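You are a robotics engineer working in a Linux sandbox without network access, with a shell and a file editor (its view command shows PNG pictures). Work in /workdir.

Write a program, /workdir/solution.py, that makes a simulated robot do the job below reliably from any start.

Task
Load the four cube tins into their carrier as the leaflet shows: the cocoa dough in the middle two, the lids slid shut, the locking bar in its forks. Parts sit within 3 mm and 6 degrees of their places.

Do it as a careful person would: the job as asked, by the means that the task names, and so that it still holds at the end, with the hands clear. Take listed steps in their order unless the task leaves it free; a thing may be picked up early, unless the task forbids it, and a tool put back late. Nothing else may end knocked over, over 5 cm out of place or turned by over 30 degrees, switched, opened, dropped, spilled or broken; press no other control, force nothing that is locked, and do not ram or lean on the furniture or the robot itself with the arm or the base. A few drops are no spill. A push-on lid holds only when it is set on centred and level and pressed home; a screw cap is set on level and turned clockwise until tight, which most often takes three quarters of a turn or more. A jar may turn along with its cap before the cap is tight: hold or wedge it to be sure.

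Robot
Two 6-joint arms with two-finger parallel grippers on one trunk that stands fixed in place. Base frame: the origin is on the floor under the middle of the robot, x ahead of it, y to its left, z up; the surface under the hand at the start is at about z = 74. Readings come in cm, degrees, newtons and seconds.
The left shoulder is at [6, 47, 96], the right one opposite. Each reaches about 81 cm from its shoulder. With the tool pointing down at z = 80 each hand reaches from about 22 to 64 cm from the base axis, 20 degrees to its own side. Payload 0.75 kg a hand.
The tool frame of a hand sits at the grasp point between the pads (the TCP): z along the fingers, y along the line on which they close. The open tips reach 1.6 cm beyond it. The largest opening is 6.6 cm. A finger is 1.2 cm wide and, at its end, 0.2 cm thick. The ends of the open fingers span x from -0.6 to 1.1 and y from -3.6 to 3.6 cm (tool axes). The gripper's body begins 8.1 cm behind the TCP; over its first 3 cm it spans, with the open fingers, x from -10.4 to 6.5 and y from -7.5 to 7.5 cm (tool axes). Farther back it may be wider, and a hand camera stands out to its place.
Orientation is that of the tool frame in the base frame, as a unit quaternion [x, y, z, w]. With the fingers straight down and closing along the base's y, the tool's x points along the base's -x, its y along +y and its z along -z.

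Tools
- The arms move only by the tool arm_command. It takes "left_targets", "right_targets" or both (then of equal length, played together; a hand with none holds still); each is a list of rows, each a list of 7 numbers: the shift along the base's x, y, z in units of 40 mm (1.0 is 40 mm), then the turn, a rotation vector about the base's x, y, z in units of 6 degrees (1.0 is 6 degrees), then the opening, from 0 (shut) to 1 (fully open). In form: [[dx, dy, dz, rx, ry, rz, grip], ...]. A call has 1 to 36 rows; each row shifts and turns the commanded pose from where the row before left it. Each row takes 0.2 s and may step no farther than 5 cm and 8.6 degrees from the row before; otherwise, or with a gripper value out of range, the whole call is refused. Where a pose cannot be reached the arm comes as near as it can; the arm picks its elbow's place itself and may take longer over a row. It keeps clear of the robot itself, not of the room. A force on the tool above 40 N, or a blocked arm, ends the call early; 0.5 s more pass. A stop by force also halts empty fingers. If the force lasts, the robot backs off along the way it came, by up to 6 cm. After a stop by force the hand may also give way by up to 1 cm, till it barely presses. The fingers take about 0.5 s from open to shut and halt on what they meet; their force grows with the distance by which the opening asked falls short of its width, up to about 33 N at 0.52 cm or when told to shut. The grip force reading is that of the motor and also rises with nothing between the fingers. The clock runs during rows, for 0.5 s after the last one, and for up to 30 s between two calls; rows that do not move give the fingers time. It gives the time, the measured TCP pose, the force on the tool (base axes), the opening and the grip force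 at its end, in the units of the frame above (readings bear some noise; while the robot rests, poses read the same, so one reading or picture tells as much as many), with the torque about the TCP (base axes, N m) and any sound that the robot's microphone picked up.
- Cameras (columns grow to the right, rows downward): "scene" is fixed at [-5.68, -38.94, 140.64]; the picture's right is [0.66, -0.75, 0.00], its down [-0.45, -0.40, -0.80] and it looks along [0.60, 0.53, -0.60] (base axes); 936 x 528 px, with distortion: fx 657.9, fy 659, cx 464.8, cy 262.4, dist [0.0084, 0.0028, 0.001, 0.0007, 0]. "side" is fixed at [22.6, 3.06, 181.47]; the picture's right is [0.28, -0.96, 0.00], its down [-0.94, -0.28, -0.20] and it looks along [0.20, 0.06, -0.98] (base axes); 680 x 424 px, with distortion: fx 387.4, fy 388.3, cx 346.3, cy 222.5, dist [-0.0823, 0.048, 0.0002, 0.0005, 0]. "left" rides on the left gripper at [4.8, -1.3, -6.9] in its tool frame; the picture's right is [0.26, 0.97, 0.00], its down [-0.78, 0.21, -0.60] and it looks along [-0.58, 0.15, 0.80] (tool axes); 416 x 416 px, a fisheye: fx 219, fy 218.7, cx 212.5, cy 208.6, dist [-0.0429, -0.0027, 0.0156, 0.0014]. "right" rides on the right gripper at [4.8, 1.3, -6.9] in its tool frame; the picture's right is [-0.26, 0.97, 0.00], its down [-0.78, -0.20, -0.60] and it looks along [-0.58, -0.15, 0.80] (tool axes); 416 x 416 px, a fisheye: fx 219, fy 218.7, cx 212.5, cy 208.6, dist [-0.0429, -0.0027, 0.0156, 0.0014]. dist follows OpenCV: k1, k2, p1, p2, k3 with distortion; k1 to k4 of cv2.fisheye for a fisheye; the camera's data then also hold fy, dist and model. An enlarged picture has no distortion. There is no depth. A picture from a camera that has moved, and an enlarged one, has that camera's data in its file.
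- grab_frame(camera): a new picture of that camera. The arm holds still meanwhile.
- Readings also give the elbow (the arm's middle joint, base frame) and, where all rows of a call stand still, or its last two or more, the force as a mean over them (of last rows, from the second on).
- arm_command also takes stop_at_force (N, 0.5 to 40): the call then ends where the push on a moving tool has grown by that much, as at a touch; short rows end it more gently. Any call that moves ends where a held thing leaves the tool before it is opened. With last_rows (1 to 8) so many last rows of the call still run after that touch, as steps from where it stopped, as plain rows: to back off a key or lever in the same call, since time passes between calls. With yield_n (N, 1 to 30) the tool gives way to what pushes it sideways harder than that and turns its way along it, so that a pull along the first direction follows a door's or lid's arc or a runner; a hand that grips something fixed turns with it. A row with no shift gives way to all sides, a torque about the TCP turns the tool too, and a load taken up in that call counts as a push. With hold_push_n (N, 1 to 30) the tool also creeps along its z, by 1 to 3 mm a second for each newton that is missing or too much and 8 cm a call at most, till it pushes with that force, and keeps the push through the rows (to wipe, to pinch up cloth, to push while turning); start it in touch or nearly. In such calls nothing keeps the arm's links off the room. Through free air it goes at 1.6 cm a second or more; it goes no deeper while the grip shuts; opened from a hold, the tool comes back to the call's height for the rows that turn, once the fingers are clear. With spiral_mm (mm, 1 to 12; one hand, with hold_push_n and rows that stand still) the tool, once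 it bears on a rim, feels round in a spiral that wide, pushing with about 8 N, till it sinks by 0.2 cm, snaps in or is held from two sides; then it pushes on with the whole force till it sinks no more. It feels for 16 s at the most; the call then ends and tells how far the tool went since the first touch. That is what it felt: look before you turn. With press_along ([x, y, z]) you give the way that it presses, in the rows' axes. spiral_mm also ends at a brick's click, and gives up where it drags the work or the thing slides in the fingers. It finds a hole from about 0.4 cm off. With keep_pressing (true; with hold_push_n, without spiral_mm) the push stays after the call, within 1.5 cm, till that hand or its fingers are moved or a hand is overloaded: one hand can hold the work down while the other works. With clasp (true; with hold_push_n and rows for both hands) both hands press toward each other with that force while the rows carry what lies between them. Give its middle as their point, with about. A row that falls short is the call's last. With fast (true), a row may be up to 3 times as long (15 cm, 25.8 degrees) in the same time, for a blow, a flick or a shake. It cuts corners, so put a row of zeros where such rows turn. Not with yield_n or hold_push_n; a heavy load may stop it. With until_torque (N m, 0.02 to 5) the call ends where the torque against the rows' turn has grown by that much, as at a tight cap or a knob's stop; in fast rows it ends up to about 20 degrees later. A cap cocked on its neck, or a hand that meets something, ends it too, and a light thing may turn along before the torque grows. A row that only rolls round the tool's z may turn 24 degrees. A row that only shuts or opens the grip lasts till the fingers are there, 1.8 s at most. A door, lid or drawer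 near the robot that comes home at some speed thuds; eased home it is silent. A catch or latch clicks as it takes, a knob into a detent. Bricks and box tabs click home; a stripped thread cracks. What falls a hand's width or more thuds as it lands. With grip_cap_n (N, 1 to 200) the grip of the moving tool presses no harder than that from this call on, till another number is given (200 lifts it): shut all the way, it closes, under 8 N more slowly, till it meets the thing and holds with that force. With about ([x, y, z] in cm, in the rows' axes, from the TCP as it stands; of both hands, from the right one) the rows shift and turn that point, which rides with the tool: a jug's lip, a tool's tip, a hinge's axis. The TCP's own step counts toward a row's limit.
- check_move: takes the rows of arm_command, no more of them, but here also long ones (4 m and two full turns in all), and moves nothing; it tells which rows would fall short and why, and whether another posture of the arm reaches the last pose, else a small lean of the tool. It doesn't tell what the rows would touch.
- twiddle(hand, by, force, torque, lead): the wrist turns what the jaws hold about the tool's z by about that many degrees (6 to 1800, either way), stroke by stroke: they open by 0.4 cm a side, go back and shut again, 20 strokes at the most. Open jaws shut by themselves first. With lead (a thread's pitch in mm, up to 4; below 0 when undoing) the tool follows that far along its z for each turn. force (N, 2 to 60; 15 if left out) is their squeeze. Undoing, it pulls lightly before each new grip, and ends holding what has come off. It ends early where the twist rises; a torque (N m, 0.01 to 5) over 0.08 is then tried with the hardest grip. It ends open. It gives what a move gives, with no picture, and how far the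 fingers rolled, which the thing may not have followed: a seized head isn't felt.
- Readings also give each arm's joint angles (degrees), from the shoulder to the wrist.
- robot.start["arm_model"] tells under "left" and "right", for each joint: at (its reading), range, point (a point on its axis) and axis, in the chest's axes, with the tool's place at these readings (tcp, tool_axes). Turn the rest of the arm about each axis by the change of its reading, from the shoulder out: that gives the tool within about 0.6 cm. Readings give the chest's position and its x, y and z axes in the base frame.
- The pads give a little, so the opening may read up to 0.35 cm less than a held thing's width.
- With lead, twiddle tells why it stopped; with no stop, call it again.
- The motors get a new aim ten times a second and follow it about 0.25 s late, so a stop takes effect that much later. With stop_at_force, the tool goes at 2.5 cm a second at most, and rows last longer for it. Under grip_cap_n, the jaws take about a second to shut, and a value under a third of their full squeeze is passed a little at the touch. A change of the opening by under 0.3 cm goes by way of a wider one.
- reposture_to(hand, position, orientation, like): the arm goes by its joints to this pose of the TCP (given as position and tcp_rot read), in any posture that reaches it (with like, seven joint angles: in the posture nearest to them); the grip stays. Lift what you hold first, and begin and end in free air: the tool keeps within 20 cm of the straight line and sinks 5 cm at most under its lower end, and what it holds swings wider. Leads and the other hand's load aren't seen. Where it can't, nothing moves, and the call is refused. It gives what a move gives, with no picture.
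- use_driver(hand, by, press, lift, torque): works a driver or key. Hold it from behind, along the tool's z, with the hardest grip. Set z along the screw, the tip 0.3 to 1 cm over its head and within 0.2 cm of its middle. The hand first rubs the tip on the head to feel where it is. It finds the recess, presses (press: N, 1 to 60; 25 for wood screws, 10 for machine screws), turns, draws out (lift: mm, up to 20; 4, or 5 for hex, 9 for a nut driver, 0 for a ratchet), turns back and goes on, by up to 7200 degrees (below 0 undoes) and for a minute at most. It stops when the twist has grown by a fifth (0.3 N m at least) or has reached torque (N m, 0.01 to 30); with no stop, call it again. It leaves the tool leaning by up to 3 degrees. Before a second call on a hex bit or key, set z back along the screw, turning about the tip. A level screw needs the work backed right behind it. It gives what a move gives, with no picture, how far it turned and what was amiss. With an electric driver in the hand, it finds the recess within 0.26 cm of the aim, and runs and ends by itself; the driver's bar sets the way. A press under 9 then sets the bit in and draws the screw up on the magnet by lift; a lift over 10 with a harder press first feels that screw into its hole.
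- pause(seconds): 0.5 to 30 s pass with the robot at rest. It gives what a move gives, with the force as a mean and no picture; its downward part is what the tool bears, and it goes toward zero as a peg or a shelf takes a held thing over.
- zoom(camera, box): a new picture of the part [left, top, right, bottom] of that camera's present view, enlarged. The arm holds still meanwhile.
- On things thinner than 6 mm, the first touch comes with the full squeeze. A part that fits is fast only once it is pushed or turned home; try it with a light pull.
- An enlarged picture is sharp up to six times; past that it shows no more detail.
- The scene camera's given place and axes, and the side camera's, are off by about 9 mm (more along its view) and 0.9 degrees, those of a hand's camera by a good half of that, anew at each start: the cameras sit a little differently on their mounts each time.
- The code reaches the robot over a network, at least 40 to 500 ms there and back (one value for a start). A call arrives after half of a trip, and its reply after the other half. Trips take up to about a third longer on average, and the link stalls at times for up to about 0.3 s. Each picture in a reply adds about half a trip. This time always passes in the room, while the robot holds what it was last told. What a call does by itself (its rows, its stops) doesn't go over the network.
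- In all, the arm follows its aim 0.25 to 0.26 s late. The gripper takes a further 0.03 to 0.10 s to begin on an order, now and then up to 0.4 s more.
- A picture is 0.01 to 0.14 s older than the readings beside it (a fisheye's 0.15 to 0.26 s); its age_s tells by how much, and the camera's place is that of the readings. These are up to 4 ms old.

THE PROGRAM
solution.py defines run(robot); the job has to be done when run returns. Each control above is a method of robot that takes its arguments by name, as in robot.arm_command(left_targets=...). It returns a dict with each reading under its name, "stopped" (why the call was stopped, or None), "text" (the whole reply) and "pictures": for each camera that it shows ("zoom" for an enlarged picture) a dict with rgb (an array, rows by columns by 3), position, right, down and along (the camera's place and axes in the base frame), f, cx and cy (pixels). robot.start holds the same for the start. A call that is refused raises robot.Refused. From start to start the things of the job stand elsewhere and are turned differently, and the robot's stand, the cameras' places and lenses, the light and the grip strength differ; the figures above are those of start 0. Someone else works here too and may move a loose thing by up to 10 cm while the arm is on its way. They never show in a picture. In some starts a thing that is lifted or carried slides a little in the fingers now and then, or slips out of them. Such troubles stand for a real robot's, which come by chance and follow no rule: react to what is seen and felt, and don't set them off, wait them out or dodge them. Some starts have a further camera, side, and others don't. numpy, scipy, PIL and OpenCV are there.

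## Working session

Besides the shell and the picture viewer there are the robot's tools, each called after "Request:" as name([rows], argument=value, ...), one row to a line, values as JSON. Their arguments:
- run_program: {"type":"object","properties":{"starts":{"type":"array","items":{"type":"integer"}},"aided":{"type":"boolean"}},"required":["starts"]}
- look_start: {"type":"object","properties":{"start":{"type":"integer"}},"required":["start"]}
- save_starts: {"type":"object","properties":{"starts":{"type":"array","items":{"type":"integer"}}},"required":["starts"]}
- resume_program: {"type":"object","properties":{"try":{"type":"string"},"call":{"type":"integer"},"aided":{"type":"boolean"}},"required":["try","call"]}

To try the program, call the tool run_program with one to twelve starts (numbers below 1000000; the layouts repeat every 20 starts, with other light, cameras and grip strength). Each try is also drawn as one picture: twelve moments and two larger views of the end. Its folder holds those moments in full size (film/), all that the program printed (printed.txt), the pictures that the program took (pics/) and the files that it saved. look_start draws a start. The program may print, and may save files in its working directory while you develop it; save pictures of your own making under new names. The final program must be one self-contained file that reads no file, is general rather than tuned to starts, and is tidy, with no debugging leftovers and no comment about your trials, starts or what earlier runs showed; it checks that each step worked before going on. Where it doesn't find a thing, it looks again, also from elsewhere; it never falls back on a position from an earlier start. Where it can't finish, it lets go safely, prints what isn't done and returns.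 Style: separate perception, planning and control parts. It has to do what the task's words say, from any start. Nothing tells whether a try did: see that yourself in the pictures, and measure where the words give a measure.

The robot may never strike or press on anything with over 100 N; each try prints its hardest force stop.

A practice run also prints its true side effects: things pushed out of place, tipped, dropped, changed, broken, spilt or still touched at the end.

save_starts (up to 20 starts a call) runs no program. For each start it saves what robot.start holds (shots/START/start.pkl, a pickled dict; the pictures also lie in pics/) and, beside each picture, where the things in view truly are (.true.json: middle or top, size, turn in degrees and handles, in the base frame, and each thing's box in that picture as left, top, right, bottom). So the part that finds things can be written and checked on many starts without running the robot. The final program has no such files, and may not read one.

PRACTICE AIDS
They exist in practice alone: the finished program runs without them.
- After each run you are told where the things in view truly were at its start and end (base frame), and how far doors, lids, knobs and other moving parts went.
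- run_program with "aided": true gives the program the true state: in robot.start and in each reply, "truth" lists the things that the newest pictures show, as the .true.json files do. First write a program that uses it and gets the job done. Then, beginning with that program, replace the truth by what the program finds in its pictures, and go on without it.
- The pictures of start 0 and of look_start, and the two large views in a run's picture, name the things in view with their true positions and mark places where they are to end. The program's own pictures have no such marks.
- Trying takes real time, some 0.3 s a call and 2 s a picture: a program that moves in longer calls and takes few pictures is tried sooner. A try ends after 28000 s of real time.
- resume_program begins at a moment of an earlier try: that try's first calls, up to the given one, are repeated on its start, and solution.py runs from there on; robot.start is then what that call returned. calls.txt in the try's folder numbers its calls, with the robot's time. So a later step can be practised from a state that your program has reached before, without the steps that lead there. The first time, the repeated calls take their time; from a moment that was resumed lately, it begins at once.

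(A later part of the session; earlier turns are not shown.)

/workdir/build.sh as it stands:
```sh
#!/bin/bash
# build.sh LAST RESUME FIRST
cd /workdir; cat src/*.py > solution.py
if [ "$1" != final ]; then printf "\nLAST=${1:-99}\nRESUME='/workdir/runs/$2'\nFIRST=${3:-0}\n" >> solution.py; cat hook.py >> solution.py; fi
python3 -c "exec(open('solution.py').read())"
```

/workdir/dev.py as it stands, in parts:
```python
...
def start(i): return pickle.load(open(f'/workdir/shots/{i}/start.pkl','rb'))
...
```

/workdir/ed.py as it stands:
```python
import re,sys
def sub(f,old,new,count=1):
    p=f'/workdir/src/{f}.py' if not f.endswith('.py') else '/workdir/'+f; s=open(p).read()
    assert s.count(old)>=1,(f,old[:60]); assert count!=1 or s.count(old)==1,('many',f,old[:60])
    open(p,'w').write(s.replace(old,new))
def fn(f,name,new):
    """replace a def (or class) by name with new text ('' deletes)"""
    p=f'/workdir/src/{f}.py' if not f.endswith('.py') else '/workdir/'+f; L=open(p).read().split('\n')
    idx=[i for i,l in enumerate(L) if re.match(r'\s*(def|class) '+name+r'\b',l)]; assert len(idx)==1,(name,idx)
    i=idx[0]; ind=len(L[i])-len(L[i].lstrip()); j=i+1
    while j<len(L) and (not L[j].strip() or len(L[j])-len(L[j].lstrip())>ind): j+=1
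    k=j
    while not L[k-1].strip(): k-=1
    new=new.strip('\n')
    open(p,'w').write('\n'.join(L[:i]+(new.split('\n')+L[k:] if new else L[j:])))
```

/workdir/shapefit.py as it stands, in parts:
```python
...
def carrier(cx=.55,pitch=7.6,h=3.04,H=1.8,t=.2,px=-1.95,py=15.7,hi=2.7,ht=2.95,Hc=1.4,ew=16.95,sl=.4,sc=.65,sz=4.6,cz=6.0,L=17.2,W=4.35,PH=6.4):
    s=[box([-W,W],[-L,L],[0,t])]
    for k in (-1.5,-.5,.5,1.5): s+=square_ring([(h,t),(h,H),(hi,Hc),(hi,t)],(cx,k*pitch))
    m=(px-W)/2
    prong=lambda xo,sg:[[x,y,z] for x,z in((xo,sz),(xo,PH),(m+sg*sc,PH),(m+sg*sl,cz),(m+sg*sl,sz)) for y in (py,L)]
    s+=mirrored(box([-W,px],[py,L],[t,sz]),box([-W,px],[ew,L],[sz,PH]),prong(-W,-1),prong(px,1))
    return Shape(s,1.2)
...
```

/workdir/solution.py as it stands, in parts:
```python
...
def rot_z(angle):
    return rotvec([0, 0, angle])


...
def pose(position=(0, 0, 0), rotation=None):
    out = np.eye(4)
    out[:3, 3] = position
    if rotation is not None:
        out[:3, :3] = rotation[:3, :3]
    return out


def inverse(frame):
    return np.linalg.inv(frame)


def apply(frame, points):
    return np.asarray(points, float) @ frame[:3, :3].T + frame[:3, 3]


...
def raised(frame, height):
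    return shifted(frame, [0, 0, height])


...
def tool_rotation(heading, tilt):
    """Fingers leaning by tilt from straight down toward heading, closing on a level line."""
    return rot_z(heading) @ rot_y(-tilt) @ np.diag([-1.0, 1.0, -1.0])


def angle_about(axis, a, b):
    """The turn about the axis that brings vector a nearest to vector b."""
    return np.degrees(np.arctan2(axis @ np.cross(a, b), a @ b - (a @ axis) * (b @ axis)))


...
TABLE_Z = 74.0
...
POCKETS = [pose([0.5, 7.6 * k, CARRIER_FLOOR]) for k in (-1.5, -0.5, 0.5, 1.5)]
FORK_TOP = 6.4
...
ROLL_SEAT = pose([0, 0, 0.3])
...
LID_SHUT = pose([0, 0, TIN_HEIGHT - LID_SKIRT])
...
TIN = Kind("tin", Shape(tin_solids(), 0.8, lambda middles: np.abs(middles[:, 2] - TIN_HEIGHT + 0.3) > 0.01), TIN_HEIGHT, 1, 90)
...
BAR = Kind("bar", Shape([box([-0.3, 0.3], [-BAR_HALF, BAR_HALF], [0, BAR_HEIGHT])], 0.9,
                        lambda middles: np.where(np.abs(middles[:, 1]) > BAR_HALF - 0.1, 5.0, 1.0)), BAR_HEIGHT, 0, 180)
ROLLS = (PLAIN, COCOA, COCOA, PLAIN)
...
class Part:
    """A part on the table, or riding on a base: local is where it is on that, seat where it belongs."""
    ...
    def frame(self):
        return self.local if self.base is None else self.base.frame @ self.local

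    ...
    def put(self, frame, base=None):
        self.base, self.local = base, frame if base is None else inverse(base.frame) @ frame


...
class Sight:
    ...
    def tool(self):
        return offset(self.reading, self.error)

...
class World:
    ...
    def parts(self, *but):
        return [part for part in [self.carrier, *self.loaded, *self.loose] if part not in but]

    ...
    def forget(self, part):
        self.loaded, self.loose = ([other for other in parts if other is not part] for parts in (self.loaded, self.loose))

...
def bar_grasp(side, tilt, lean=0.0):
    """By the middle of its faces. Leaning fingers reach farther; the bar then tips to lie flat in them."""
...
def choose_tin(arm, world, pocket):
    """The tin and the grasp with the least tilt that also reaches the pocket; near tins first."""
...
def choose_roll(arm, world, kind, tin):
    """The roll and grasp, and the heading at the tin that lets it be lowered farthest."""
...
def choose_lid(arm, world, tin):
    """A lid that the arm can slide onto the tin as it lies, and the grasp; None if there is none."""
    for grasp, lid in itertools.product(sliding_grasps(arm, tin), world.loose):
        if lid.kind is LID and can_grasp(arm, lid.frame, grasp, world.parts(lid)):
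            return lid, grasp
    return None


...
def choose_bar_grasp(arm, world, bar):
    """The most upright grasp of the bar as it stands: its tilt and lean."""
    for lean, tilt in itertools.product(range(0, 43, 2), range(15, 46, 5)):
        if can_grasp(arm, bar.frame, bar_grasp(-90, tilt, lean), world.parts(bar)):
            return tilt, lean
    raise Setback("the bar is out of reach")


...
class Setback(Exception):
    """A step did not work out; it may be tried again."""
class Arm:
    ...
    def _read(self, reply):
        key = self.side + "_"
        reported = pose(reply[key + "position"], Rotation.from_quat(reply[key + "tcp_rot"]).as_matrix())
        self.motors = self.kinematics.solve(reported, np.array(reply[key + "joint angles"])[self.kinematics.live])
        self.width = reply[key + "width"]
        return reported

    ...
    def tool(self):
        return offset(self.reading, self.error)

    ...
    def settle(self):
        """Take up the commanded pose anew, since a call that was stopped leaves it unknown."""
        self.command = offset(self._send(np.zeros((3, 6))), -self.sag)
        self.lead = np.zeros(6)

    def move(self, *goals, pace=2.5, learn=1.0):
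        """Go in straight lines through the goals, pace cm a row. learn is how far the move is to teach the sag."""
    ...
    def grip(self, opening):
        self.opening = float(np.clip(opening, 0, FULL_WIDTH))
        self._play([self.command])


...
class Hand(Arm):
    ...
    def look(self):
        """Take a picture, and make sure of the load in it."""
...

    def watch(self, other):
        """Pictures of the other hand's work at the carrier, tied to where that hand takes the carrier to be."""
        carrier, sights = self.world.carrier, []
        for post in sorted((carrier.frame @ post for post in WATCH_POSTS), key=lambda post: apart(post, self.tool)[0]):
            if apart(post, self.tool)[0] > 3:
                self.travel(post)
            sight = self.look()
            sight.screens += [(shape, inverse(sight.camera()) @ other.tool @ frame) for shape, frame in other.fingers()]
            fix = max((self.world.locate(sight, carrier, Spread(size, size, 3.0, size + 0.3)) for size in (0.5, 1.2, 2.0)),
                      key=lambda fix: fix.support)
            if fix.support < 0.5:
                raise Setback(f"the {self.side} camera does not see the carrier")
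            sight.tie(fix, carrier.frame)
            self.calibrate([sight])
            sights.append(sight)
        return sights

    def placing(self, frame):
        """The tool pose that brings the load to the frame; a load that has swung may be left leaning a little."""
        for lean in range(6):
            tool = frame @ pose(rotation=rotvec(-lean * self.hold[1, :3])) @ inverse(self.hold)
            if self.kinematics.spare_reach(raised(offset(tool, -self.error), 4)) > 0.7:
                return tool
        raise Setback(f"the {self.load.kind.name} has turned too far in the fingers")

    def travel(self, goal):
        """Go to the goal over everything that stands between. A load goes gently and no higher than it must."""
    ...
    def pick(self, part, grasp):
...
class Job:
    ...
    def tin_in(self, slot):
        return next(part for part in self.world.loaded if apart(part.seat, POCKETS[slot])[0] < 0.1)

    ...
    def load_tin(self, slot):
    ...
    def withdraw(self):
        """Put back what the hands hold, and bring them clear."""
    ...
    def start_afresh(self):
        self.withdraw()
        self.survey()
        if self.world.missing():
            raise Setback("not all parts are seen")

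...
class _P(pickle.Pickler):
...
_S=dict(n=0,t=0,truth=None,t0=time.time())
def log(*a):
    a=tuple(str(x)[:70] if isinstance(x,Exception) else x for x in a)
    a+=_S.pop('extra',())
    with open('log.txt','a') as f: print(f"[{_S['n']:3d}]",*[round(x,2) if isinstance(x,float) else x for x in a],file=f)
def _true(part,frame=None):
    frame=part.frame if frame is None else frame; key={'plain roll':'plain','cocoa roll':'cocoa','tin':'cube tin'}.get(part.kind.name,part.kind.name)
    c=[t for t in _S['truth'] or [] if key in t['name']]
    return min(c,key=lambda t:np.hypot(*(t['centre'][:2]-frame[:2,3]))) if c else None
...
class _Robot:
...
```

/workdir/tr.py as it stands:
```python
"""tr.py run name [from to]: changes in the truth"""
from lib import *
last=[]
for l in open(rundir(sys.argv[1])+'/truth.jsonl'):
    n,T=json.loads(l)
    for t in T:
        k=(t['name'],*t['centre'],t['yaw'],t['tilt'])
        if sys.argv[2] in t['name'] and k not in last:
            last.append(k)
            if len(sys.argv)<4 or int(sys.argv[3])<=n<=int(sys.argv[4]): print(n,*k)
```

View /workdir/pics/a.png

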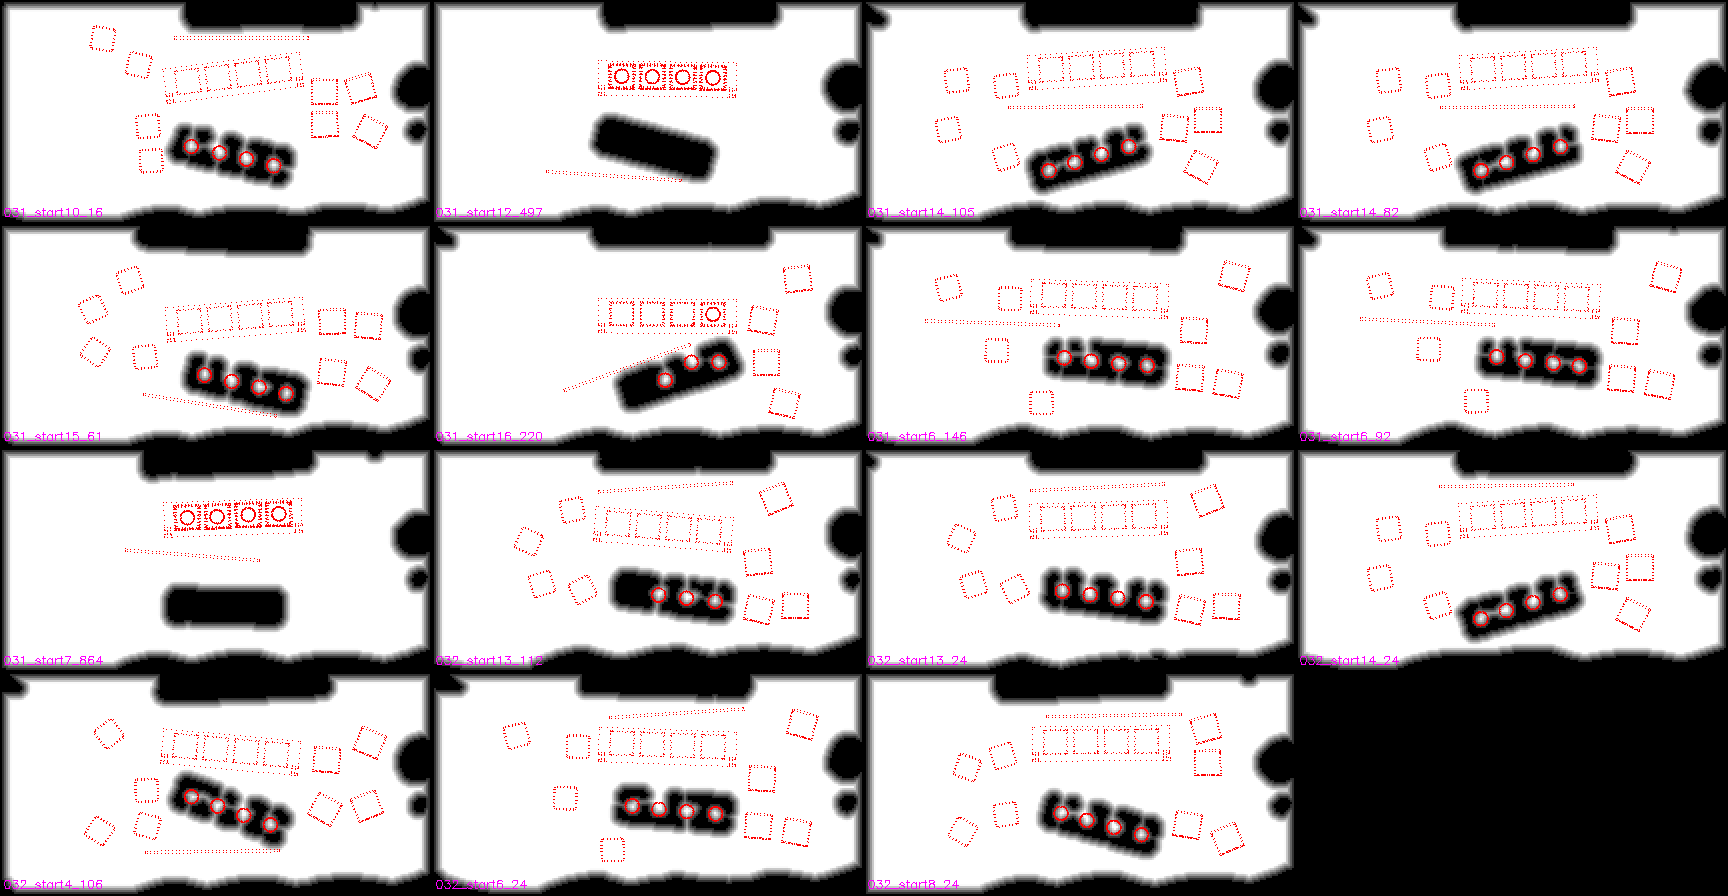

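```bash
cd /workdir && python3 tr.py 031_start16 cocoa 192 222; sed -n 197,198p runs/031_start16/calls.txt | cut -c1-250; python3 tr.py 031_start7 cocoa 578 610; python3 tr.py 028_start4 "cube tin" 44 60; python3 tr.py 020_start1 cocoa 306 330; python3 tr.py 024_start1 plain 138 160; python3 tr.py 031_start11 bar 1630 1660;  python3 tr.py 031_start11 bar 2020 2045; ls runs/028_start4 runs/028_start4/s | tr '\n' ' '; ./lg 028_start4 46 60 | cut -c1-200
```

```text
196 frozen cocoa dough roll 43.1 10.9 78.2 -1.0 1
201 frozen cocoa dough roll 44.9 11.0 76.6 -3.0 7
197 388.2 s arm_command
198 389.3 s arm_command
584 frozen cocoa dough roll 40.1 8.5 76.4 47.0 0
49 cube tin 40.7 51.0 79.0 -124.0 1
56 cube tin 20.9 43.2 76.7 -3.0 180
311 frozen cocoa dough roll 43.1 4.4 78.2 39.0 1
317 frozen cocoa dough roll 48.7 8.0 76.0 27.0 0
1635 locking bar 61.1 35.9 76.1 -67.0 2
1640 locking bar 61.3 36.0 74.8 -67.0 0
2024 locking bar 60.8 37.2 74.9 -67.0 0
2029 locking bar 61.5 38.5 74.8 -68.0 0
runs/028_start4: calls.txt film film.png log.txt pics printed.txt s solution.py state16.pkl state35.pkl truth.jsonl  runs/028_start4/s: 002.pkl 002.png 004.pkl 004.png 006.pkl 006.png 008.pkl 008.png 010.pkl 010.png 013.pkl 013.png 015.pkl 015.png 019.fit 019.pkl 019.png 021.fit 021.pkl 021.png 023.fit 023.pkl 023.png 025.fit 025.pkl 025.png 028.pkl 028.png 030.pkl 030.png 035.fit 035.pkl 035.png 038.fit 038.pkl 038.png 040.fit 040.pkl 040.png 042.fit 042.pkl 042.png 044.fit 044.pkl 044.png 046.fit 046.pkl 046.png 049.pkl 049.png 028_start4
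[46] l tin .67 tip [-.40 .06 4.44]
[47] l grip .0 -> 5.81
[50] STOPPED stopped in row 11 (left hand): the held thing left the tool; the commanded pose is now the measured one
[50] SOUND thud
[50] SETBACK the left arm was stopped: stopped in row 11 (left hand): the held thing left the tool; the commanded pose is now the measured one
[51] r grip 7.41 -> 6.61
[54] r grip 6.6 -> 6.61
[56] HOLD tin dtip [-.22 -.05 .01] turn [.13 .31 .32] .15
[56] EXC [('withdraw', 1482), ('set_down', 1327), ('g', 1557), ('look', 1204)] Setback('the tin slipped out of the fingers')
```

```bash
cd /workdir && python3 - <<'E'
from ed import *
sub('d2_hand','''    def watch(self, other):''','''    def look_round(self, point):
        """Pictures of a spot on the table from three sides."""
        heading = angle_about(np.eye(3)[2], np.eye(3)[0], point - self.kinematics.shoulder)
        over, sights = pose([*point[:2], TABLE_Z + 15], rot_z(heading)), []
        for aside in ([-6, 0, 0], [1, -4.5, 0], [1, 4.5, 0]):
            self.travel(over @ pose(aside, tool_rotation(0, 5)))
            sights.append(self.look())
        return sights

    def watch(self, other):''')
E
cat > exp9.py <<'E'

# ---- drop experiment ----
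import random
def _inject(h,row):
    send=h._send
    def cut(rows):
        del h._send
        k=min(row,len(rows)-1); R=[[*map(float,r),0.0] for r in rows[:k]]+[[*map(float,r),min(1,(h.width+1.2)/6.6)] for r in (list(rows[k:k+3])+[np.zeros(6)]*3)[:3]]
        h._read(h.robot.arm_command(**{h.side+'_targets':R})); h.opening=6.6*R[-1][-1]; raise Setback('injected')
    h._send=cut
def _drop(job,part,grasp,goal,rng):
    h=job.left; row=rng.randint(1,14)
    try:
        h.pick(part,grasp); before={(t['name'],*t['centre']) for t in _S['truth']}; _inject(h,row); h.travel(goal())
    except Setback as e:
        if str(e)!='injected': log('SETBACK',e); h.load=None; job.world.forget(part); job.withdraw(); return
    h.robot.pause(seconds=2); h.settle(); part.put(h.tool@h.hold); h.load=None
    h.move(raised(h.tool,max(0,TABLE_Z+15-h.tool[2,3]))); h.grip(6.6); job.world.forget(part)
    S=h.look_round(part.frame[:3,3]); key=_true(part)['name']
    known=[p for p in job.world.parts() if p.kind is part.kind]
    c=[t for t in _S['truth'] if t['name']==key and (t['name'],*t['centre']) not in before and all(np.hypot(*(t['centre'][:2]-p.frame[:2,3]))>1.5 for p in known)]
    t=min(c,key=lambda t:np.hypot(*(t['centre'][:2]-part.frame[:2,3])),default=None)
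    log('DROP',part.kind.name,'row',row,'from',part.frame[:3,3]-[0,0,74],*(('moved',np.array(t['centre'][:2])-part.frame[:2,3],'foot',t['foot_top_z'][0]-74.,'tilt',t['tilt'],'carrier',apply(inverse(job.world.carrier.frame),t['centre'])[:2]) if t else ('gone',)))
    _P(open(f'drop{_S["n"]}.pkl','wb')).dump((part,t,[s.n for s in S]))
    if t:
        k=copy.copy(TIN if part.kind is not BAR else BAR); k.name='x'
        job.world.loose.append(Part(k,pose([*t['centre'][:2],t['foot_top_z'][1]-k.level],rot_z(t['yaw']+90))))
def run(robot):
    robot=_Robot(robot); job=Job(robot); rng=random.Random(str(robot.start['left_position'])); W=job.world; h=job.left
    job.start_afresh(); C=W.carrier
    def attempt(f,*a):
        try: f(*a)
        except Setback as e: log('SETBACK',e); h.load=None; job.withdraw()
    def tin(s):
        p,g=choose_tin(h,W,C.frame@POCKETS[s]); _drop(job,p,g,lambda:raised(h.placing(C.frame@POCKETS[s]),4.7),rng)
    def bar():
        b=next(p for p in W.loose if p.kind is BAR); _drop(job,b,bar_grasp(-90,*choose_bar_grasp(h,W,b)),lambda:C.frame @ pose([-2, 5, FORK_TOP + 3]) @ inverse(h.hold),rng)
    def roll(s):
        t=job.tin_in(s); p,g=choose_roll(h,W,ROLLS[s],t); _drop(job,p,g,lambda:raised(h.placing(t.frame@ROLL_SEAT),8.5),rng)
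    def lid(s):
        t=job.tin_in(s); c=choose_lid(h,W,t)
        if c: _drop(job,*c,lambda:raised(h.placing(t.frame@pose([-6,0,.8])@LID_SHUT),2.5),rng)
    if MODE=='A':
        for s in range(4): attempt(tin,s)
        attempt(bar)
    else:
        for _ in range(3):
            try:
                while len(W.loaded)<4: job.load_tin(len(W.loaded))
            except Setback as e: log('SETBACK',e); attempt(job.start_afresh)
        for s in range(4): attempt(roll,s)
        for s in range(4): attempt(lid,s)
E
./build.sh 99; cat exp9.py >> solution.py; echo "MODE='B'" >> solution.py
```

```text
(no output)
```

Request:
run_program(starts=[1,9,12,15,16,2], aided=true)

```text
start 1: the program ran to its end; ended at 412 s after 246 calls; force stops 0; side effects: none; picture: runs/033_start1/film.png
truly, at the start (base frame, cm): tin carrier middle [58.7, 17.1, 77.2], turned -93.0 degrees; cube tin middle [40.3, 35.2, 76.7], turned -90.0 degrees; frozen plain dough roll middle [42.8, 25.5, 76.4], turned -90.0 degrees; sliding lid middle [42.9, -5.3, 75.4], turned -99.0 degrees; cube tin middle [34.1, 43.2, 76.7], turned -86.0 degrees; frozen cocoa dough roll middle [42.7, 11.5, 76.4], turned -20.0 degrees; sliding lid middle [33.4, -7.4, 75.4], turned -86.0 degrees; cube tin middle [59.2, 39.2, 76.7], turned -90.0 degrees; frozen cocoa dough roll middle [42.7, 4.5, 76.4], turned 50.0 degrees; sliding lid middle [54.0, -6.4, 75.4], turned -81.0 degrees; cube tin middle [47.9, 43.5, 76.7], turned -99.0 degrees; frozen plain dough roll middle [42.8, 18.5, 76.4], turned 120.0 degrees; sliding lid middle [65.7, -15.6, 75.4], turned -86.0 degrees; locking bar middle [69.1, 15.2, 74.8], turned -85.0 degrees; dough tray middle [42.8, 15.0, 74.4], turned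 -90.0 degrees; valve cage middle [46.5, -28.5, 75.5], turned -90.0 degrees
truly, at the end (base frame, cm): tin carrier middle [58.7, 17.1, 77.2], turned -93.0 degrees; cube tin middle [59.4, 20.9, 77.1], turned -93.0 degrees; frozen plain dough roll middle [49.5, 17.2, 76.0], turned -111.0 degrees; sliding lid middle [43.0, -5.3, 75.4], turned -99.0 degrees; cube tin middle [59.1, 13.2, 77.1], turned -92.0 degrees; frozen cocoa dough roll middle [44.5, 11.7, 76.4], turned -24.0 degrees; sliding lid middle [38.8, -3.9, 76.8], turned -100.0 degrees; cube tin middle [58.7, 5.7, 77.1], turned -93.0 degrees; frozen cocoa dough roll middle [44.5, 7.1, 76.6], turned 45.0 degrees; sliding lid middle [54.0, -6.4, 75.4], turned -81.0 degrees; cube tin middle [59.8, 28.5, 77.1], turned -93.0 degrees; frozen plain dough roll middle [45.1, 20.1, 76.6], turned 114.0 degrees; sliding lid middle [65.7, -15.6, 75.4], turned -86.0 degrees; locking bar middle [69.1, 15.2, 74.8], turned -85.0 degrees; dough tray middle [42.8, 15.0, 74.4], turned -90.0 degrees; valve cage middle [46.5, -28.5, 75.5], turned -90.0 degrees

start 9: the program ran to its end; ended at 375 s after 226 calls; force stops 0; side effects: none; picture: runs/033_start9/film.png
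truly, at the start (base frame, cm): tin carrier middle [56.8, 17.6, 77.2], turned -97.0 degrees; cube tin middle [46.0, 39.2, 76.7], turned -91.0 degrees; frozen plain dough roll middle [43.6, 29.7, 76.4], turned -100.0 degrees; sliding lid middle [37.3, -2.1, 75.4], turned -92.0 degrees; cube tin middle [48.0, 54.1, 76.7], turned -84.0 degrees; frozen cocoa dough roll middle [41.3, 15.9, 76.4], turned -30.0 degrees; sliding lid middle [38.3, -15.0, 75.4], turned -91.0 degrees; cube tin middle [61.0, 40.5, 76.7], turned -104.0 degrees; frozen cocoa dough roll middle [40.1, 9.0, 76.4], turned 40.0 degrees; sliding lid middle [55.4, -5.2, 75.4], turned -87.0 degrees; cube tin middle [60.1, 53.5, 76.7], turned -122.0 degrees; frozen plain dough roll middle [42.5, 22.8, 76.4], turned 110.0 degrees; sliding lid middle [65.4, -15.6, 75.4], turned -75.0 degrees; locking bar middle [67.4, 18.6, 74.8], turned -93.0 degrees; dough tray middle [41.9, 19.4, 74.4], turned -100.0 degrees; valve cage middle [46.5, -28.5, 75.5], turned -90.0 degrees
truly, at the end (base frame, cm): tin carrier middle [56.8, 17.6, 77.2], turned -97.0 degrees; cube tin middle [56.0, 6.3, 77.1], turned -97.0 degrees; frozen plain dough roll middle [48.3, 22.4, 76.4], turned -108.0 degrees; sliding lid middle [38.5, -1.7, 75.4], turned -94.0 degrees; cube tin middle [56.9, 13.7, 77.1], turned -96.0 degrees; frozen cocoa dough roll middle [56.8, 13.6, 76.7], turned -60.0 degrees; sliding lid middle [38.3, -15.0, 75.4], turned -91.0 degrees; cube tin middle [58.6, 28.9, 77.1], turned -96.0 degrees; frozen cocoa dough roll middle [48.3, 11.6, 75.8], turned 83.0 degrees; sliding lid middle [55.4, -5.2, 75.4], turned -87.0 degrees; cube tin middle [57.8, 21.3, 77.1], turned -96.0 degrees; frozen plain dough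 roll middle [56.7, 27.9, 81.8], turned 83.0 degrees; sliding lid middle [65.4, -15.6, 75.4], turned -75.0 degrees; locking bar middle [67.4, 18.6, 74.8], turned -93.0 degrees; dough tray middle [41.9, 19.4, 74.4], turned -100.0 degrees; valve cage middle [46.5, -28.5, 75.5], turned -90.0 degrees

start 12: the program ran to its end; ended at 414 s after 253 calls; force stops 0; side effects: none; picture: runs/033_start12/film.png
truly, at the start (base frame, cm): tin carrier middle [59.6, 16.8, 77.2], turned -91.0 degrees; cube tin middle [43.5, 40.2, 76.7], turned -82.0 degrees; frozen plain dough roll middle [45.2, 29.9, 76.4], turned -105.0 degrees; sliding lid middle [38.5, -1.6, 75.4], turned -98.0 degrees; cube tin middle [45.7, 53.0, 76.7], turned -126.0 degrees; frozen cocoa dough roll middle [41.6, 16.4, 76.4], turned -35.0 degrees; sliding lid middle [45.8, -12.3, 75.4], turned -116.0 degrees; cube tin middle [52.4, 40.6, 76.7], turned -97.0 degrees; frozen cocoa dough roll middle [39.8, 9.6, 76.4], turned 35.0 degrees; sliding lid middle [60.7, -6.2, 75.4], turned -78.0 degrees; cube tin middle [56.3, 53.9, 76.7], turned -72.0 degrees; frozen plain dough roll middle [43.4, 23.1, 76.4], turned 105.0 degrees; sliding lid middle [57.6, -16.7, 75.4], turned -62.0 degrees; locking bar middle [70.0, 22.9, 74.8], turned -89.0 degrees; dough tray middle [42.5, 19.8, 74.4], turned -105.0 degrees; valve cage middle [46.5, -28.5, 75.5], turned -90.0 degrees
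truly, at the end (base frame, cm): tin carrier middle [59.6, 16.8, 77.2], turned -91.0 degrees; cube tin middle [60.0, 13.1, 77.1], turned -91.0 degrees; frozen plain dough roll middle [49.5, 23.7, 76.4], turned -105.0 degrees; sliding lid middle [44.9, 1.0, 75.4], turned -94.0 degrees; cube tin middle [59.8, 5.5, 77.1], turned -91.0 degrees; frozen cocoa dough roll middle [51.0, 14.7, 76.0], turned -49.0 degrees; sliding lid middle [50.6, -0.7, 74.4], turned -97.0 degrees; cube tin middle [60.2, 20.6, 77.1], turned -91.0 degrees; frozen cocoa dough roll middle [46.2, 19.7, 76.5], turned 79.0 degrees; sliding lid middle [60.7, -6.2, 75.4], turned -78.0 degrees; cube tin middle [60.4, 28.2, 77.1], turned -91.0 degrees; frozen plain dough roll middle [51.8, 27.4, 75.7], turned 88.0 degrees; sliding lid middle [57.6, -16.7, 75.4], turned -62.0 degrees; locking bar middle [70.0, 22.9, 74.8], turned -89.0 degrees; dough tray middle [42.5, 19.8, 74.4], turned -105.0 degrees; valve cage middle [46.5, -28.5, 75.5], turned -90.0 degrees

start 15: the program ran to its end; ended at 465 s after 250 calls; force stops 0; side effects: none; picture: runs/033_start15/film.png
truly, at the start (base frame, cm): tin carrier middle [56.3, 17.4, 77.2], turned -85.0 degrees; cube tin middle [42.8, 36.2, 76.7], turned -80.0 degrees; frozen plain dough roll middle [42.4, 25.0, 76.4], turned -102.0 degrees; sliding lid middle [43.3, -6.9, 75.4], turned -96.0 degrees; cube tin middle [47.7, 52.1, 76.7], turned -124.0 degrees; frozen cocoa dough roll middle [39.4, 11.3, 76.4], turned -32.0 degrees; sliding lid middle [40.5, -17.1, 75.4], turned -121.0 degrees; cube tin middle [65.6, 43.6, 76.7], turned -70.0 degrees; frozen cocoa dough roll middle [37.9, 4.5, 76.4], turned 38.0 degrees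; sliding lid middle [55.9, -6.8, 75.4], turned -88.0 degrees; cube tin middle [58.6, 52.9, 76.7], turned -64.0 degrees; frozen plain dough roll middle [40.9, 18.1, 76.4], turned 108.0 degrees; sliding lid middle [54.8, -15.6, 75.4], turned -95.0 degrees; locking bar middle [67.1, 12.6, 74.8], turned -84.0 degrees; feed cup middle [25.0, 89.0, 76.5], turned -90.0 degrees; spray gun body middle [38.5, 103.5, 78.6], turned -90.0 degrees
truly, at the end (base frame, cm): tin carrier middle [56.3, 17.4, 77.2], turned -85.0 degrees; cube tin middle [57.8, 6.2, 77.1], turned -85.0 degrees; frozen plain dough roll middle [43.9, 23.5, 76.4], turned -105.0 degrees; sliding lid middle [43.6, -6.7, 75.4], turned -97.0 degrees; cube tin middle [57.1, 13.7, 77.1], turned -85.0 degrees; frozen cocoa dough roll middle [41.2, 11.8, 76.6], turned -35.0 degrees; sliding lid middle [40.5, -17.1, 75.4], turned -121.0 degrees; cube tin middle [55.8, 28.9, 77.1], turned -85.0 degrees; frozen cocoa dough roll middle [40.1, 6.4, 76.4], turned 35.0 degrees; sliding lid middle [55.9, -6.8, 75.4], turned -88.0 degrees; cube tin middle [56.5, 21.3, 77.1], turned -85.0 degrees; frozen plain dough roll middle [43.0, 19.8, 76.6], turned 107.0 degrees; sliding lid middle [54.8, -15.6, 75.4], turned -95.0 degrees; locking bar middle [67.1, 12.6, 74.8], turned -84.0 degrees; dough tray middle [40.2, 14.7, 74.4], turned -102.0 degrees; valve cage middle [46.5, -28.5, 75.5], turned -90.0 degrees

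start 16: the program ran to its end; ended at 401 s after 233 calls; force stops 0; side effects: none; picture: runs/033_start16/film.png
truly, at the start (base frame, cm): tin carrier middle [56.7, 16.8, 77.2], turned -90.0 degrees; cube tin middle [47.4, 38.2, 76.7], turned -83.0 degrees; frozen plain dough roll middle [38.5, 24.1, 76.4], turned -71.0 degrees; sliding lid middle [45.2, -7.3, 75.4], turned -89.0 degrees; cube tin middle [43.6, 50.1, 76.7], turned -114.0 degrees; frozen cocoa dough roll middle [43.0, 10.9, 76.4], turned -1.0 degrees; sliding lid middle [35.2, -11.9, 75.4], turned -103.0 degrees; cube tin middle [65.6, 44.9, 76.7], turned -93.0 degrees; frozen cocoa dough roll middle [45.2, 4.2, 76.4], turned 69.0 degrees; sliding lid middle [55.8, -6.6, 75.4], turned -100.0 degrees; cube tin middle [55.1, 53.1, 76.7], turned -82.0 degrees; frozen plain dough roll middle [40.7, 17.5, 76.4], turned 139.0 degrees; sliding lid middle [66.1, -15.0, 75.4], turned -82.0 degrees; locking bar middle [64.3, 9.5, 74.8], turned -88.0 degrees; dough tray middle [41.8, 14.2, 74.4], turned -71.0 degrees; valve cage middle [46.5, -28.5, 75.5], turned -90.0 degrees
truly, at the end (base frame, cm): tin carrier middle [56.6, 16.7, 77.2], turned -90.0 degrees; cube tin middle [57.2, 13.0, 77.1], turned -90.0 degrees; frozen plain dough roll middle [38.8, 24.4, 76.4], turned -71.0 degrees; sliding lid middle [45.2, -7.3, 75.4], turned -89.0 degrees; cube tin middle [57.1, 5.4, 77.1], turned -90.0 degrees; frozen cocoa dough roll middle [57.5, 12.9, 76.7], turned -26.0 degrees; sliding lid middle [38.2, -9.1, 75.4], turned -99.0 degrees; cube tin middle [57.2, 28.2, 77.1], turned -90.0 degrees; frozen cocoa dough roll middle [51.2, 14.4, 76.0], turned 96.0 degrees; sliding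 lid middle [55.8, -6.6, 75.4], turned -100.0 degrees; cube tin middle [57.2, 20.6, 77.1], turned -90.0 degrees; frozen plain dough roll middle [42.2, 18.7, 76.6], turned 135.0 degrees; sliding lid middle [66.1, -15.0, 75.4], turned -82.0 degrees; locking bar middle [64.3, 9.5, 74.8], turned -88.0 degrees; dough tray middle [41.8, 14.2, 74.4], turned -71.0 degrees; valve cage middle [46.5, -28.5, 75.5], turned -90.0 degrees

start 2: the program ran to its end; ended at 406 s after 231 calls; force stops 0; side effects: none; picture: runs/033_start2/film.png
truly, at the start (base frame, cm): tin carrier middle [57.6, 17.1, 77.2], turned -98.0 degrees; cube tin middle [43.0, 39.6, 76.7], turned -119.0 degrees; frozen plain dough roll middle [44.8, 29.1, 76.4], turned -97.0 degrees; sliding lid middle [42.1, -1.3, 75.4], turned -93.0 degrees; cube tin middle [39.8, 50.1, 76.7], turned -54.0 degrees; frozen cocoa dough roll middle [43.1, 15.2, 76.4], turned -27.0 degrees; sliding lid middle [38.9, -16.7, 75.4], turned -88.0 degrees; cube tin middle [65.0, 45.0, 76.7], turned -110.0 degrees; frozen cocoa dough roll middle [42.2, 8.3, 76.4], turned 43.0 degrees; sliding lid middle [54.0, -6.7, 75.4], turned -98.0 degrees; cube tin middle [56.2, 44.0, 76.7], turned -88.0 degrees; frozen plain dough roll middle [43.9, 22.1, 76.4], turned 113.0 degrees; sliding lid middle [65.7, -14.7, 75.4], turned -112.0 degrees; locking bar middle [71.0, 22.9, 74.8], turned -95.0 degrees; dough tray middle [43.5, 18.7, 74.4], turned -97.0 degrees; valve cage middle [46.5, -28.5, 75.5], turned -90.0 degrees
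truly, at the end (base frame, cm): tin carrier middle [57.6, 17.1, 77.2], turned -98.0 degrees; cube tin middle [57.6, 13.3, 77.1], turned -98.0 degrees; frozen plain dough roll middle [49.7, 19.7, 76.0], turned -111.0 degrees; sliding lid middle [48.8, 1.6, 77.1], turned -109.0 degrees; cube tin middle [56.6, 5.7, 77.1], turned -98.0 degrees; frozen cocoa dough roll middle [51.4, 16.1, 76.0], turned -92.0 degrees; sliding lid middle [38.9, -16.7, 75.4], turned -88.0 degrees; cube tin middle [59.7, 28.3, 77.1], turned -98.0 degrees; frozen cocoa dough roll middle [42.0, 15.7, 76.1], turned 175.0 degrees; sliding lid middle [54.0, -6.7, 75.4], turned -98.0 degrees; cube tin middle [58.7, 20.8, 77.1], turned -98.0 degrees; frozen plain dough roll middle [50.5, 24.6, 76.0], turned 99.0 degrees; sliding lid middle [65.7, -14.7, 75.4], turned -112.0 degrees; locking bar middle [71.0, 22.9, 74.8], turned -95.0 degrees; dough tray middle [43.5, 18.7, 74.4], turned -97.0 degrees; valve cage middle [46.5, -28.5, 75.5], turned -90.0 degrees
```

```bash
cd /workdir; grep "DROP\|SETBACK" runs/033*/log.txt | sed 's/  */ /g; s/runs.033_start//; s/.log.txt//; s/\(\.[0-9]\)[0-9]/\1/g' | cut -c1-130; ./build.sh 99; cat exp9.py >> solution.py; echo "MODE='A'" >> solution.py
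```

```text
1:[146] DROP plain roll row 12 from [51.6 14.3 5.9] moved [-2.1 2.8] foot 0.0 tilt 0 carrier [-9.2 -0.0]
1:[170] DROP cocoa roll row 4 from [48.4 11.8 6.0] moved [-3.9 -0.1] foot 0.4 tilt 0 carrier [-13.9 -5.7]
1:[198] DROP cocoa roll row 6 from [47.5 8.9 6.7] moved [-3.0 -1.8] foot 0.3 tilt 7 carrier [-13.7 -10.3]
1:[222] DROP plain roll row 4 from [50.0 22.3 5.9] moved [-4.9 -2.2] foot 0.3 tilt 8 carrier [-13.7 2.6]
1:[246] DROP lid row 8 from [41.5 -2.1 6.7] moved [-2.7 -1.7] foot 0.0 tilt 32 carrier [-18.9 -21.6]
12:[131] DROP plain roll row 8 from [51.0 21.0 5.1] moved [-1.5 2.7] foot 0.0 tilt 15 carrier [-10.3 6.3]
12:[153] DROP cocoa roll row 7 from [54.1 14.4 6.9] moved [-3.1 0.3] foot 0.0 tilt 0 carrier [-8.6 -2.5]
12:[177] DROP cocoa roll row 14 from [53.6 16.9 7.2] moved [-7.8 2.7] foot -0.5 tilt 105 carrier [-13.9 2.3]
12:[201] DROP plain roll row 12 from [60.5 28.5 8.6] moved [-8.7 -1.1] foot -0.9 tilt 91 carrier [-8.1 10.1]
12:[225] DROP lid row 6 from [49.1 3.1 6.8] moved [-4.1 -2.1] foot 0.0 tilt 0 carrier [-14.3 -16.4]
12:[253] DROP lid row 13 from [51.2 3.7 9.0] moved [-0.6 -4.4] foot -1.8 tilt 162 carrier [ -8.6 -17.9]
15:[148] DROP plain roll row 4 from [45.6 20.6 6.2] moved [-1.7 2.8] foot 0.4 tilt 0 carrier [-11.6 7.4]
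15:[172] DROP cocoa roll row 3 from [46.7 11.9 5.1] moved [-5.5 -0.1] foot 0.3 tilt 7 carrier [-15.3 -3.9]
15:[194] DROP cocoa roll row 6 from [42.2 8.5 7.1] moved [-2.1 -2.1] foot 0.4 tilt 0 carrier [-16.9 -9.2]
15:[216] DROP plain roll row 5 from [46.9 22.1 6.3] moved [-3.9 -2.3] foot 0.3 tilt 7 carrier [-12.8 3.8]
15:[250] DROP lid row 1 from [45.5 -3.9 4.0] moved [-1.9 -2.7] foot 0.0 tilt 0 carrier [-14.5 -22.6]
16:[139] DROP plain roll row 1 from [40.2 22.8 5.7] moved [-1.4 1.5] foot 0.4 tilt 0 carrier [-17.9 7.6]
16:[161] DROP cocoa roll row 14 from [57.5 12.8 8.9] moved [-0.0 0.0] foot 0.7 tilt 0 carrier [ 0.6 -4.0]
16:[185] DROP cocoa roll row 12 from [56.5 19.3 8.7] moved [-5.3 -4.9] foot -0.9 tilt 99 carrier [-5.6 -2.4]
16:[209] DROP plain roll row 3 from [46.5 21.4 6.5] moved [-4.3 -2.7] foot 0.3 tilt 7 carrier [-14.5 1.9]
16:[233] DROP lid row 6 from [40.8 -6.3 5.2] moved [-2.6 -2.8] foot 0.0 tilt 0 carrier [-18.7 -25.8]
2:[137] DROP plain roll row 12 from [51.3 16.6 6.8] moved [-1.6 3.0] foot 0.0 tilt 0 carrier [-8.2 1.4]
2:[159] DROP cocoa roll row 6 from [51.8 13.9 7.4] moved [-0.5 0.2] foot -0.8 tilt 83 carrier [-5.9 -3.8]
2:[181] DROP cocoa roll row 9 from [52.6 15.9 7.7] moved [-1.2 0.1] foot -0.3 tilt 83 carrier [-6.0 -1.9]
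2:[207] DROP plain roll row 7 from [54.4 26.1 7.8] moved [-3.9 -1.5] foot 0.0 tilt 0 carrier [-8.0 6.3]
2:[231] DROP lid row 12 from [50.6 6.5 8.4] moved [-1.8 -4.9] foot 0.0 tilt 90 carrier [ -6.7 -16.6]
9:[134] DROP plain roll row 10 from [49.7 19.0 5.6] moved [-1.4 3.4] foot -0.1 tilt 14 carrier [-9.1 4.0]
9:[156] DROP cocoa roll row 14 from [57.2 13.5 8.4] moved [-0.4 0.0] foot 0.7 tilt 0 carrier [ 0.2 -3.8]
9:[180] DROP cocoa roll row 7 from [47.0 13.4 5.4] moved [ 1.2 -1.8] foot -0.8 tilt 90 carrier [-8.0 -6.7]
9:[202] DROP plain roll row 14 from [58.6 28.5 8.7] moved [-1.9 -0.6] foot 5.8 tilt 0 carrier [-1.3 10.3]
9:[226] DROP lid row 2 from [41.8 1.0 4.0] moved [-3.3 -2.7] foot 0.0 tilt 0 carrier [-16.3 -20.9]
```

Request:
run_program(starts=[3,9,12,15], aided=true)

```text
start 3: the program ran to its end; ended at 253 s after 140 calls; force stops 0; side effects: none; picture: runs/034_start3/film.png
truly, at the start (base frame, cm): tin carrier middle [60.1, 17.8, 77.2], turned -92.0 degrees; cube tin middle [42.3, 39.4, 76.7], turned -87.0 degrees; frozen plain dough roll middle [44.5, 29.6, 76.4], turned -91.0 degrees; sliding lid middle [46.5, -6.1, 75.4], turned -94.0 degrees; cube tin middle [42.9, 52.2, 76.7], turned -97.0 degrees; frozen cocoa dough roll middle [44.3, 15.6, 76.4], turned -21.0 degrees; sliding lid middle [41.6, -16.0, 75.4], turned -57.0 degrees; cube tin middle [65.0, 44.5, 76.7], turned -75.0 degrees; frozen cocoa dough roll middle [44.2, 8.6, 76.4], turned 49.0 degrees; sliding lid middle [59.7, -6.0, 75.4], turned -120.0 degrees; cube tin middle [62.3, 53.9, 76.7], turned -90.0 degrees; frozen plain dough roll middle [44.4, 22.6, 76.4], turned 119.0 degrees; sliding lid middle [55.6, -17.4, 75.4], turned -112.0 degrees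; locking bar middle [68.3, 19.8, 74.8], turned -87.0 degrees; valve cage middle [46.5, -28.5, 75.5], turned -90.0 degrees; valve ball middle [48.5, -36.1, 75.5], turned -90.0 degrees
truly, at the end (base frame, cm): tin carrier middle [60.1, 17.8, 77.2], turned -92.0 degrees; cube tin middle [50.8, 28.4, 77.1], turned -87.0 degrees; frozen plain dough roll middle [44.5, 29.6, 76.4], turned -91.0 degrees; sliding lid middle [46.5, -6.1, 75.4], turned -94.0 degrees; cube tin middle [45.2, 49.1, 76.7], turned -96.0 degrees; frozen cocoa dough roll middle [44.3, 15.6, 76.4], turned -21.0 degrees; sliding lid middle [41.6, -16.0, 75.4], turned -57.0 degrees; cube tin middle [64.5, 43.1, 76.7], turned -76.0 degrees; frozen cocoa dough roll middle [44.2, 8.6, 76.4], turned 49.0 degrees; sliding lid middle [59.7, -6.0, 75.4], turned -120.0 degrees; cube tin middle [61.1, 55.4, 76.8], turned -120.0 degrees; frozen plain dough roll middle [44.4, 22.6, 76.4], turned 119.0 degrees; sliding lid middle [55.6, -17.4, 75.4], turned -112.0 degrees; locking bar middle [58.4, 22.5, 79.2], turned -91.0 degrees; leaflet middle [82.5, 17.2, 87.3], turned -91.0 degrees; dough tray middle [44.3, 19.1, 74.4], turned -91.0 degrees

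start 9: the program ran to its end; ended at 240 s after 140 calls; force stops 0; side effects: none; picture: runs/034_start9/film.png
truly, at the start (base frame, cm): tin carrier middle [56.8, 17.6, 77.2], turned -97.0 degrees; cube tin middle [46.0, 39.2, 76.7], turned -91.0 degrees; frozen plain dough roll middle [43.6, 29.7, 76.4], turned -100.0 degrees; sliding lid middle [37.3, -2.1, 75.4], turned -92.0 degrees; cube tin middle [48.0, 54.1, 76.7], turned -84.0 degrees; frozen cocoa dough roll middle [41.3, 15.9, 76.4], turned -30.0 degrees; sliding lid middle [38.3, -15.0, 75.4], turned -91.0 degrees; cube tin middle [61.0, 40.5, 76.7], turned -104.0 degrees; frozen cocoa dough roll middle [40.1, 9.0, 76.4], turned 40.0 degrees; sliding lid middle [55.4, -5.2, 75.4], turned -87.0 degrees; cube tin middle [60.1, 53.5, 76.7], turned -122.0 degrees; frozen plain dough roll middle [42.5, 22.8, 76.4], turned 110.0 degrees; sliding lid middle [65.4, -15.6, 75.4], turned -75.0 degrees; locking bar middle [67.4, 18.6, 74.8], turned -93.0 degrees; dough tray middle [41.9, 19.4, 74.4], turned -100.0 degrees; valve cage middle [46.5, -28.5, 75.5], turned -90.0 degrees
truly, at the end (base frame, cm): tin carrier middle [56.8, 17.6, 77.2], turned -97.0 degrees; cube tin middle [50.1, 29.3, 77.1], turned -89.0 degrees; frozen plain dough roll middle [43.6, 29.6, 76.4], turned -99.0 degrees; sliding lid middle [37.3, -2.1, 75.4], turned -92.0 degrees; cube tin middle [36.4, 31.4, 77.2], turned 48.0 degrees; frozen cocoa dough roll middle [41.3, 15.9, 76.4], turned -30.0 degrees; sliding lid middle [38.3, -15.0, 75.4], turned -91.0 degrees; cube tin middle [58.6, 28.7, 78.3], turned -172.0 degrees; frozen cocoa dough roll middle [40.1, 9.0, 76.4], turned 40.0 degrees;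 sliding lid middle [55.4, -5.2, 75.4], turned -87.0 degrees; cube tin middle [59.8, 48.6, 76.7], turned -117.0 degrees; frozen plain dough roll middle [42.5, 22.8, 76.4], turned 110.0 degrees; sliding lid middle [65.4, -15.6, 75.4], turned -75.0 degrees; locking bar middle [66.6, 18.7, 74.3], turned -92.0 degrees; leaflet middle [84.1, 13.3, 87.3], turned -89.0 degrees; valve cage middle [46.5, -28.5, 75.5], turned -90.0 degrees

start 12: the program ran to its end; ended at 204 s after 113 calls; force stops 0; side effects: none; picture: runs/034_start12/film.png
truly, at the start (base frame, cm): tin carrier middle [59.6, 16.8, 77.2], turned -91.0 degrees; cube tin middle [43.5, 40.2, 76.7], turned -82.0 degrees; frozen plain dough roll middle [45.2, 29.9, 76.4], turned -105.0 degrees; sliding lid middle [38.5, -1.6, 75.4], turned -98.0 degrees; cube tin middle [45.7, 53.0, 76.7], turned -126.0 degrees; frozen cocoa dough roll middle [41.6, 16.4, 76.4], turned -35.0 degrees; sliding lid middle [45.8, -12.3, 75.4], turned -116.0 degrees; cube tin middle [52.4, 40.6, 76.7], turned -97.0 degrees; frozen cocoa dough roll middle [39.8, 9.6, 76.4], turned 35.0 degrees; sliding lid middle [60.7, -6.2, 75.4], turned -78.0 degrees; cube tin middle [56.3, 53.9, 76.7], turned -72.0 degrees; frozen plain dough roll middle [43.4, 23.1, 76.4], turned 105.0 degrees; sliding lid middle [57.6, -16.7, 75.4], turned -62.0 degrees; locking bar middle [70.0, 22.9, 74.8], turned -89.0 degrees; dough tray middle [42.5, 19.8, 74.4], turned -105.0 degrees; valve cage middle [46.5, -28.5, 75.5], turned -90.0 degrees
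truly, at the end (base frame, cm): tin carrier middle [59.6, 16.8, 77.2], turned -91.0 degrees; cube tin middle [46.6, 36.8, 77.1], turned -84.0 degrees; frozen plain dough roll middle [45.2, 29.9, 76.4], turned -105.0 degrees; sliding lid middle [38.5, -1.6, 75.4], turned -98.0 degrees; cube tin middle [46.2, 62.9, 76.7], turned -130.0 degrees; frozen cocoa dough roll middle [41.6, 16.4, 76.4], turned -35.0 degrees; sliding lid middle [45.8, -12.3, 75.4], turned -116.0 degrees; cube tin middle [58.2, 26.0, 78.6], turned -93.0 degrees; frozen cocoa dough roll middle [39.8, 9.6, 76.4], turned 35.0 degrees; sliding lid middle [60.7, -6.2, 75.4], turned -78.0 degrees; cube tin middle [58.1, 42.7, 76.7], turned -81.0 degrees; frozen plain dough roll middle [43.4, 23.1, 76.4], turned 105.0 degrees; sliding lid middle [57.6, -16.7, 75.4], turned -62.0 degrees; locking bar middle [70.0, 22.9, 74.8], turned -89.0 degrees; valve cage middle [46.5, -28.5, 75.5], turned -90.0 degrees; filling spout middle [45.9, -40.7, 76.7], turned -90.0 degrees

start 15: the program ran to its end; ended at 280 s after 144 calls; force stops 0; side effects: none; picture: runs/034_start15/film.png
truly, at the start (base frame, cm): tin carrier middle [56.3, 17.4, 77.2], turned -85.0 degrees; cube tin middle [42.8, 36.2, 76.7], turned -80.0 degrees; frozen plain dough roll middle [42.4, 25.0, 76.4], turned -102.0 degrees; sliding lid middle [43.3, -6.9, 75.4], turned -96.0 degrees; cube tin middle [47.7, 52.1, 76.7], turned -124.0 degrees; frozen cocoa dough roll middle [39.4, 11.3, 76.4], turned -32.0 degrees; sliding lid middle [40.5, -17.1, 75.4], turned -121.0 degrees; cube tin middle [65.6, 43.6, 76.7], turned -70.0 degrees; frozen cocoa dough roll middle [37.9, 4.5, 76.4], turned 38.0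 degrees; sliding lid middle [55.9, -6.8, 75.4], turned -88.0 degrees; cube tin middle [58.6, 52.9, 76.7], turned -64.0 degrees; frozen plain dough roll middle [40.9, 18.1, 76.4], turned 108.0 degrees; sliding lid middle [54.8, -15.6, 75.4], turned -95.0 degrees; locking bar middle [67.1, 12.6, 74.8], turned -84.0 degrees; feed cup middle [25.0, 89.0, 76.5], turned -90.0 degrees; spray gun body middle [38.5, 103.5, 78.6], turned -90.0 degrees
truly, at the end (base frame, cm): tin carrier middle [56.3, 17.4, 77.2], turned -85.0 degrees; cube tin middle [44.1, 34.5, 76.7], turned -80.0 degrees; frozen plain dough roll middle [42.4, 25.0, 76.4], turned -102.0 degrees; sliding lid middle [43.3, -6.9, 75.4], turned -96.0 degrees; cube tin middle [48.6, 50.5, 76.7], turned -114.0 degrees; frozen cocoa dough roll middle [39.4, 11.3, 76.4], turned -32.0 degrees; sliding lid middle [40.5, -17.1, 75.4], turned -121.0 degrees; cube tin middle [62.5, 39.3, 76.7], turned -75.0 degrees; frozen cocoa dough roll middle [37.9, 4.5, 76.4], turned 38.0 degrees; sliding lid middle [55.9, -6.8, 75.4], turned -88.0 degrees; cube tin middle [58.5, 49.4, 76.7], turned -66.0 degrees; frozen plain dough roll middle [40.9, 18.1, 76.4], turned 108.0 degrees; sliding lid middle [54.8, -15.6, 75.4], turned -95.0 degrees; locking bar middle [66.3, 12.7, 74.3], turned -84.0 degrees; leaflet middle [83.2, 20.5, 87.3], turned -92.0 degrees; valve cage middle [46.5, -28.5, 75.5], turned -90.0 degrees
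```

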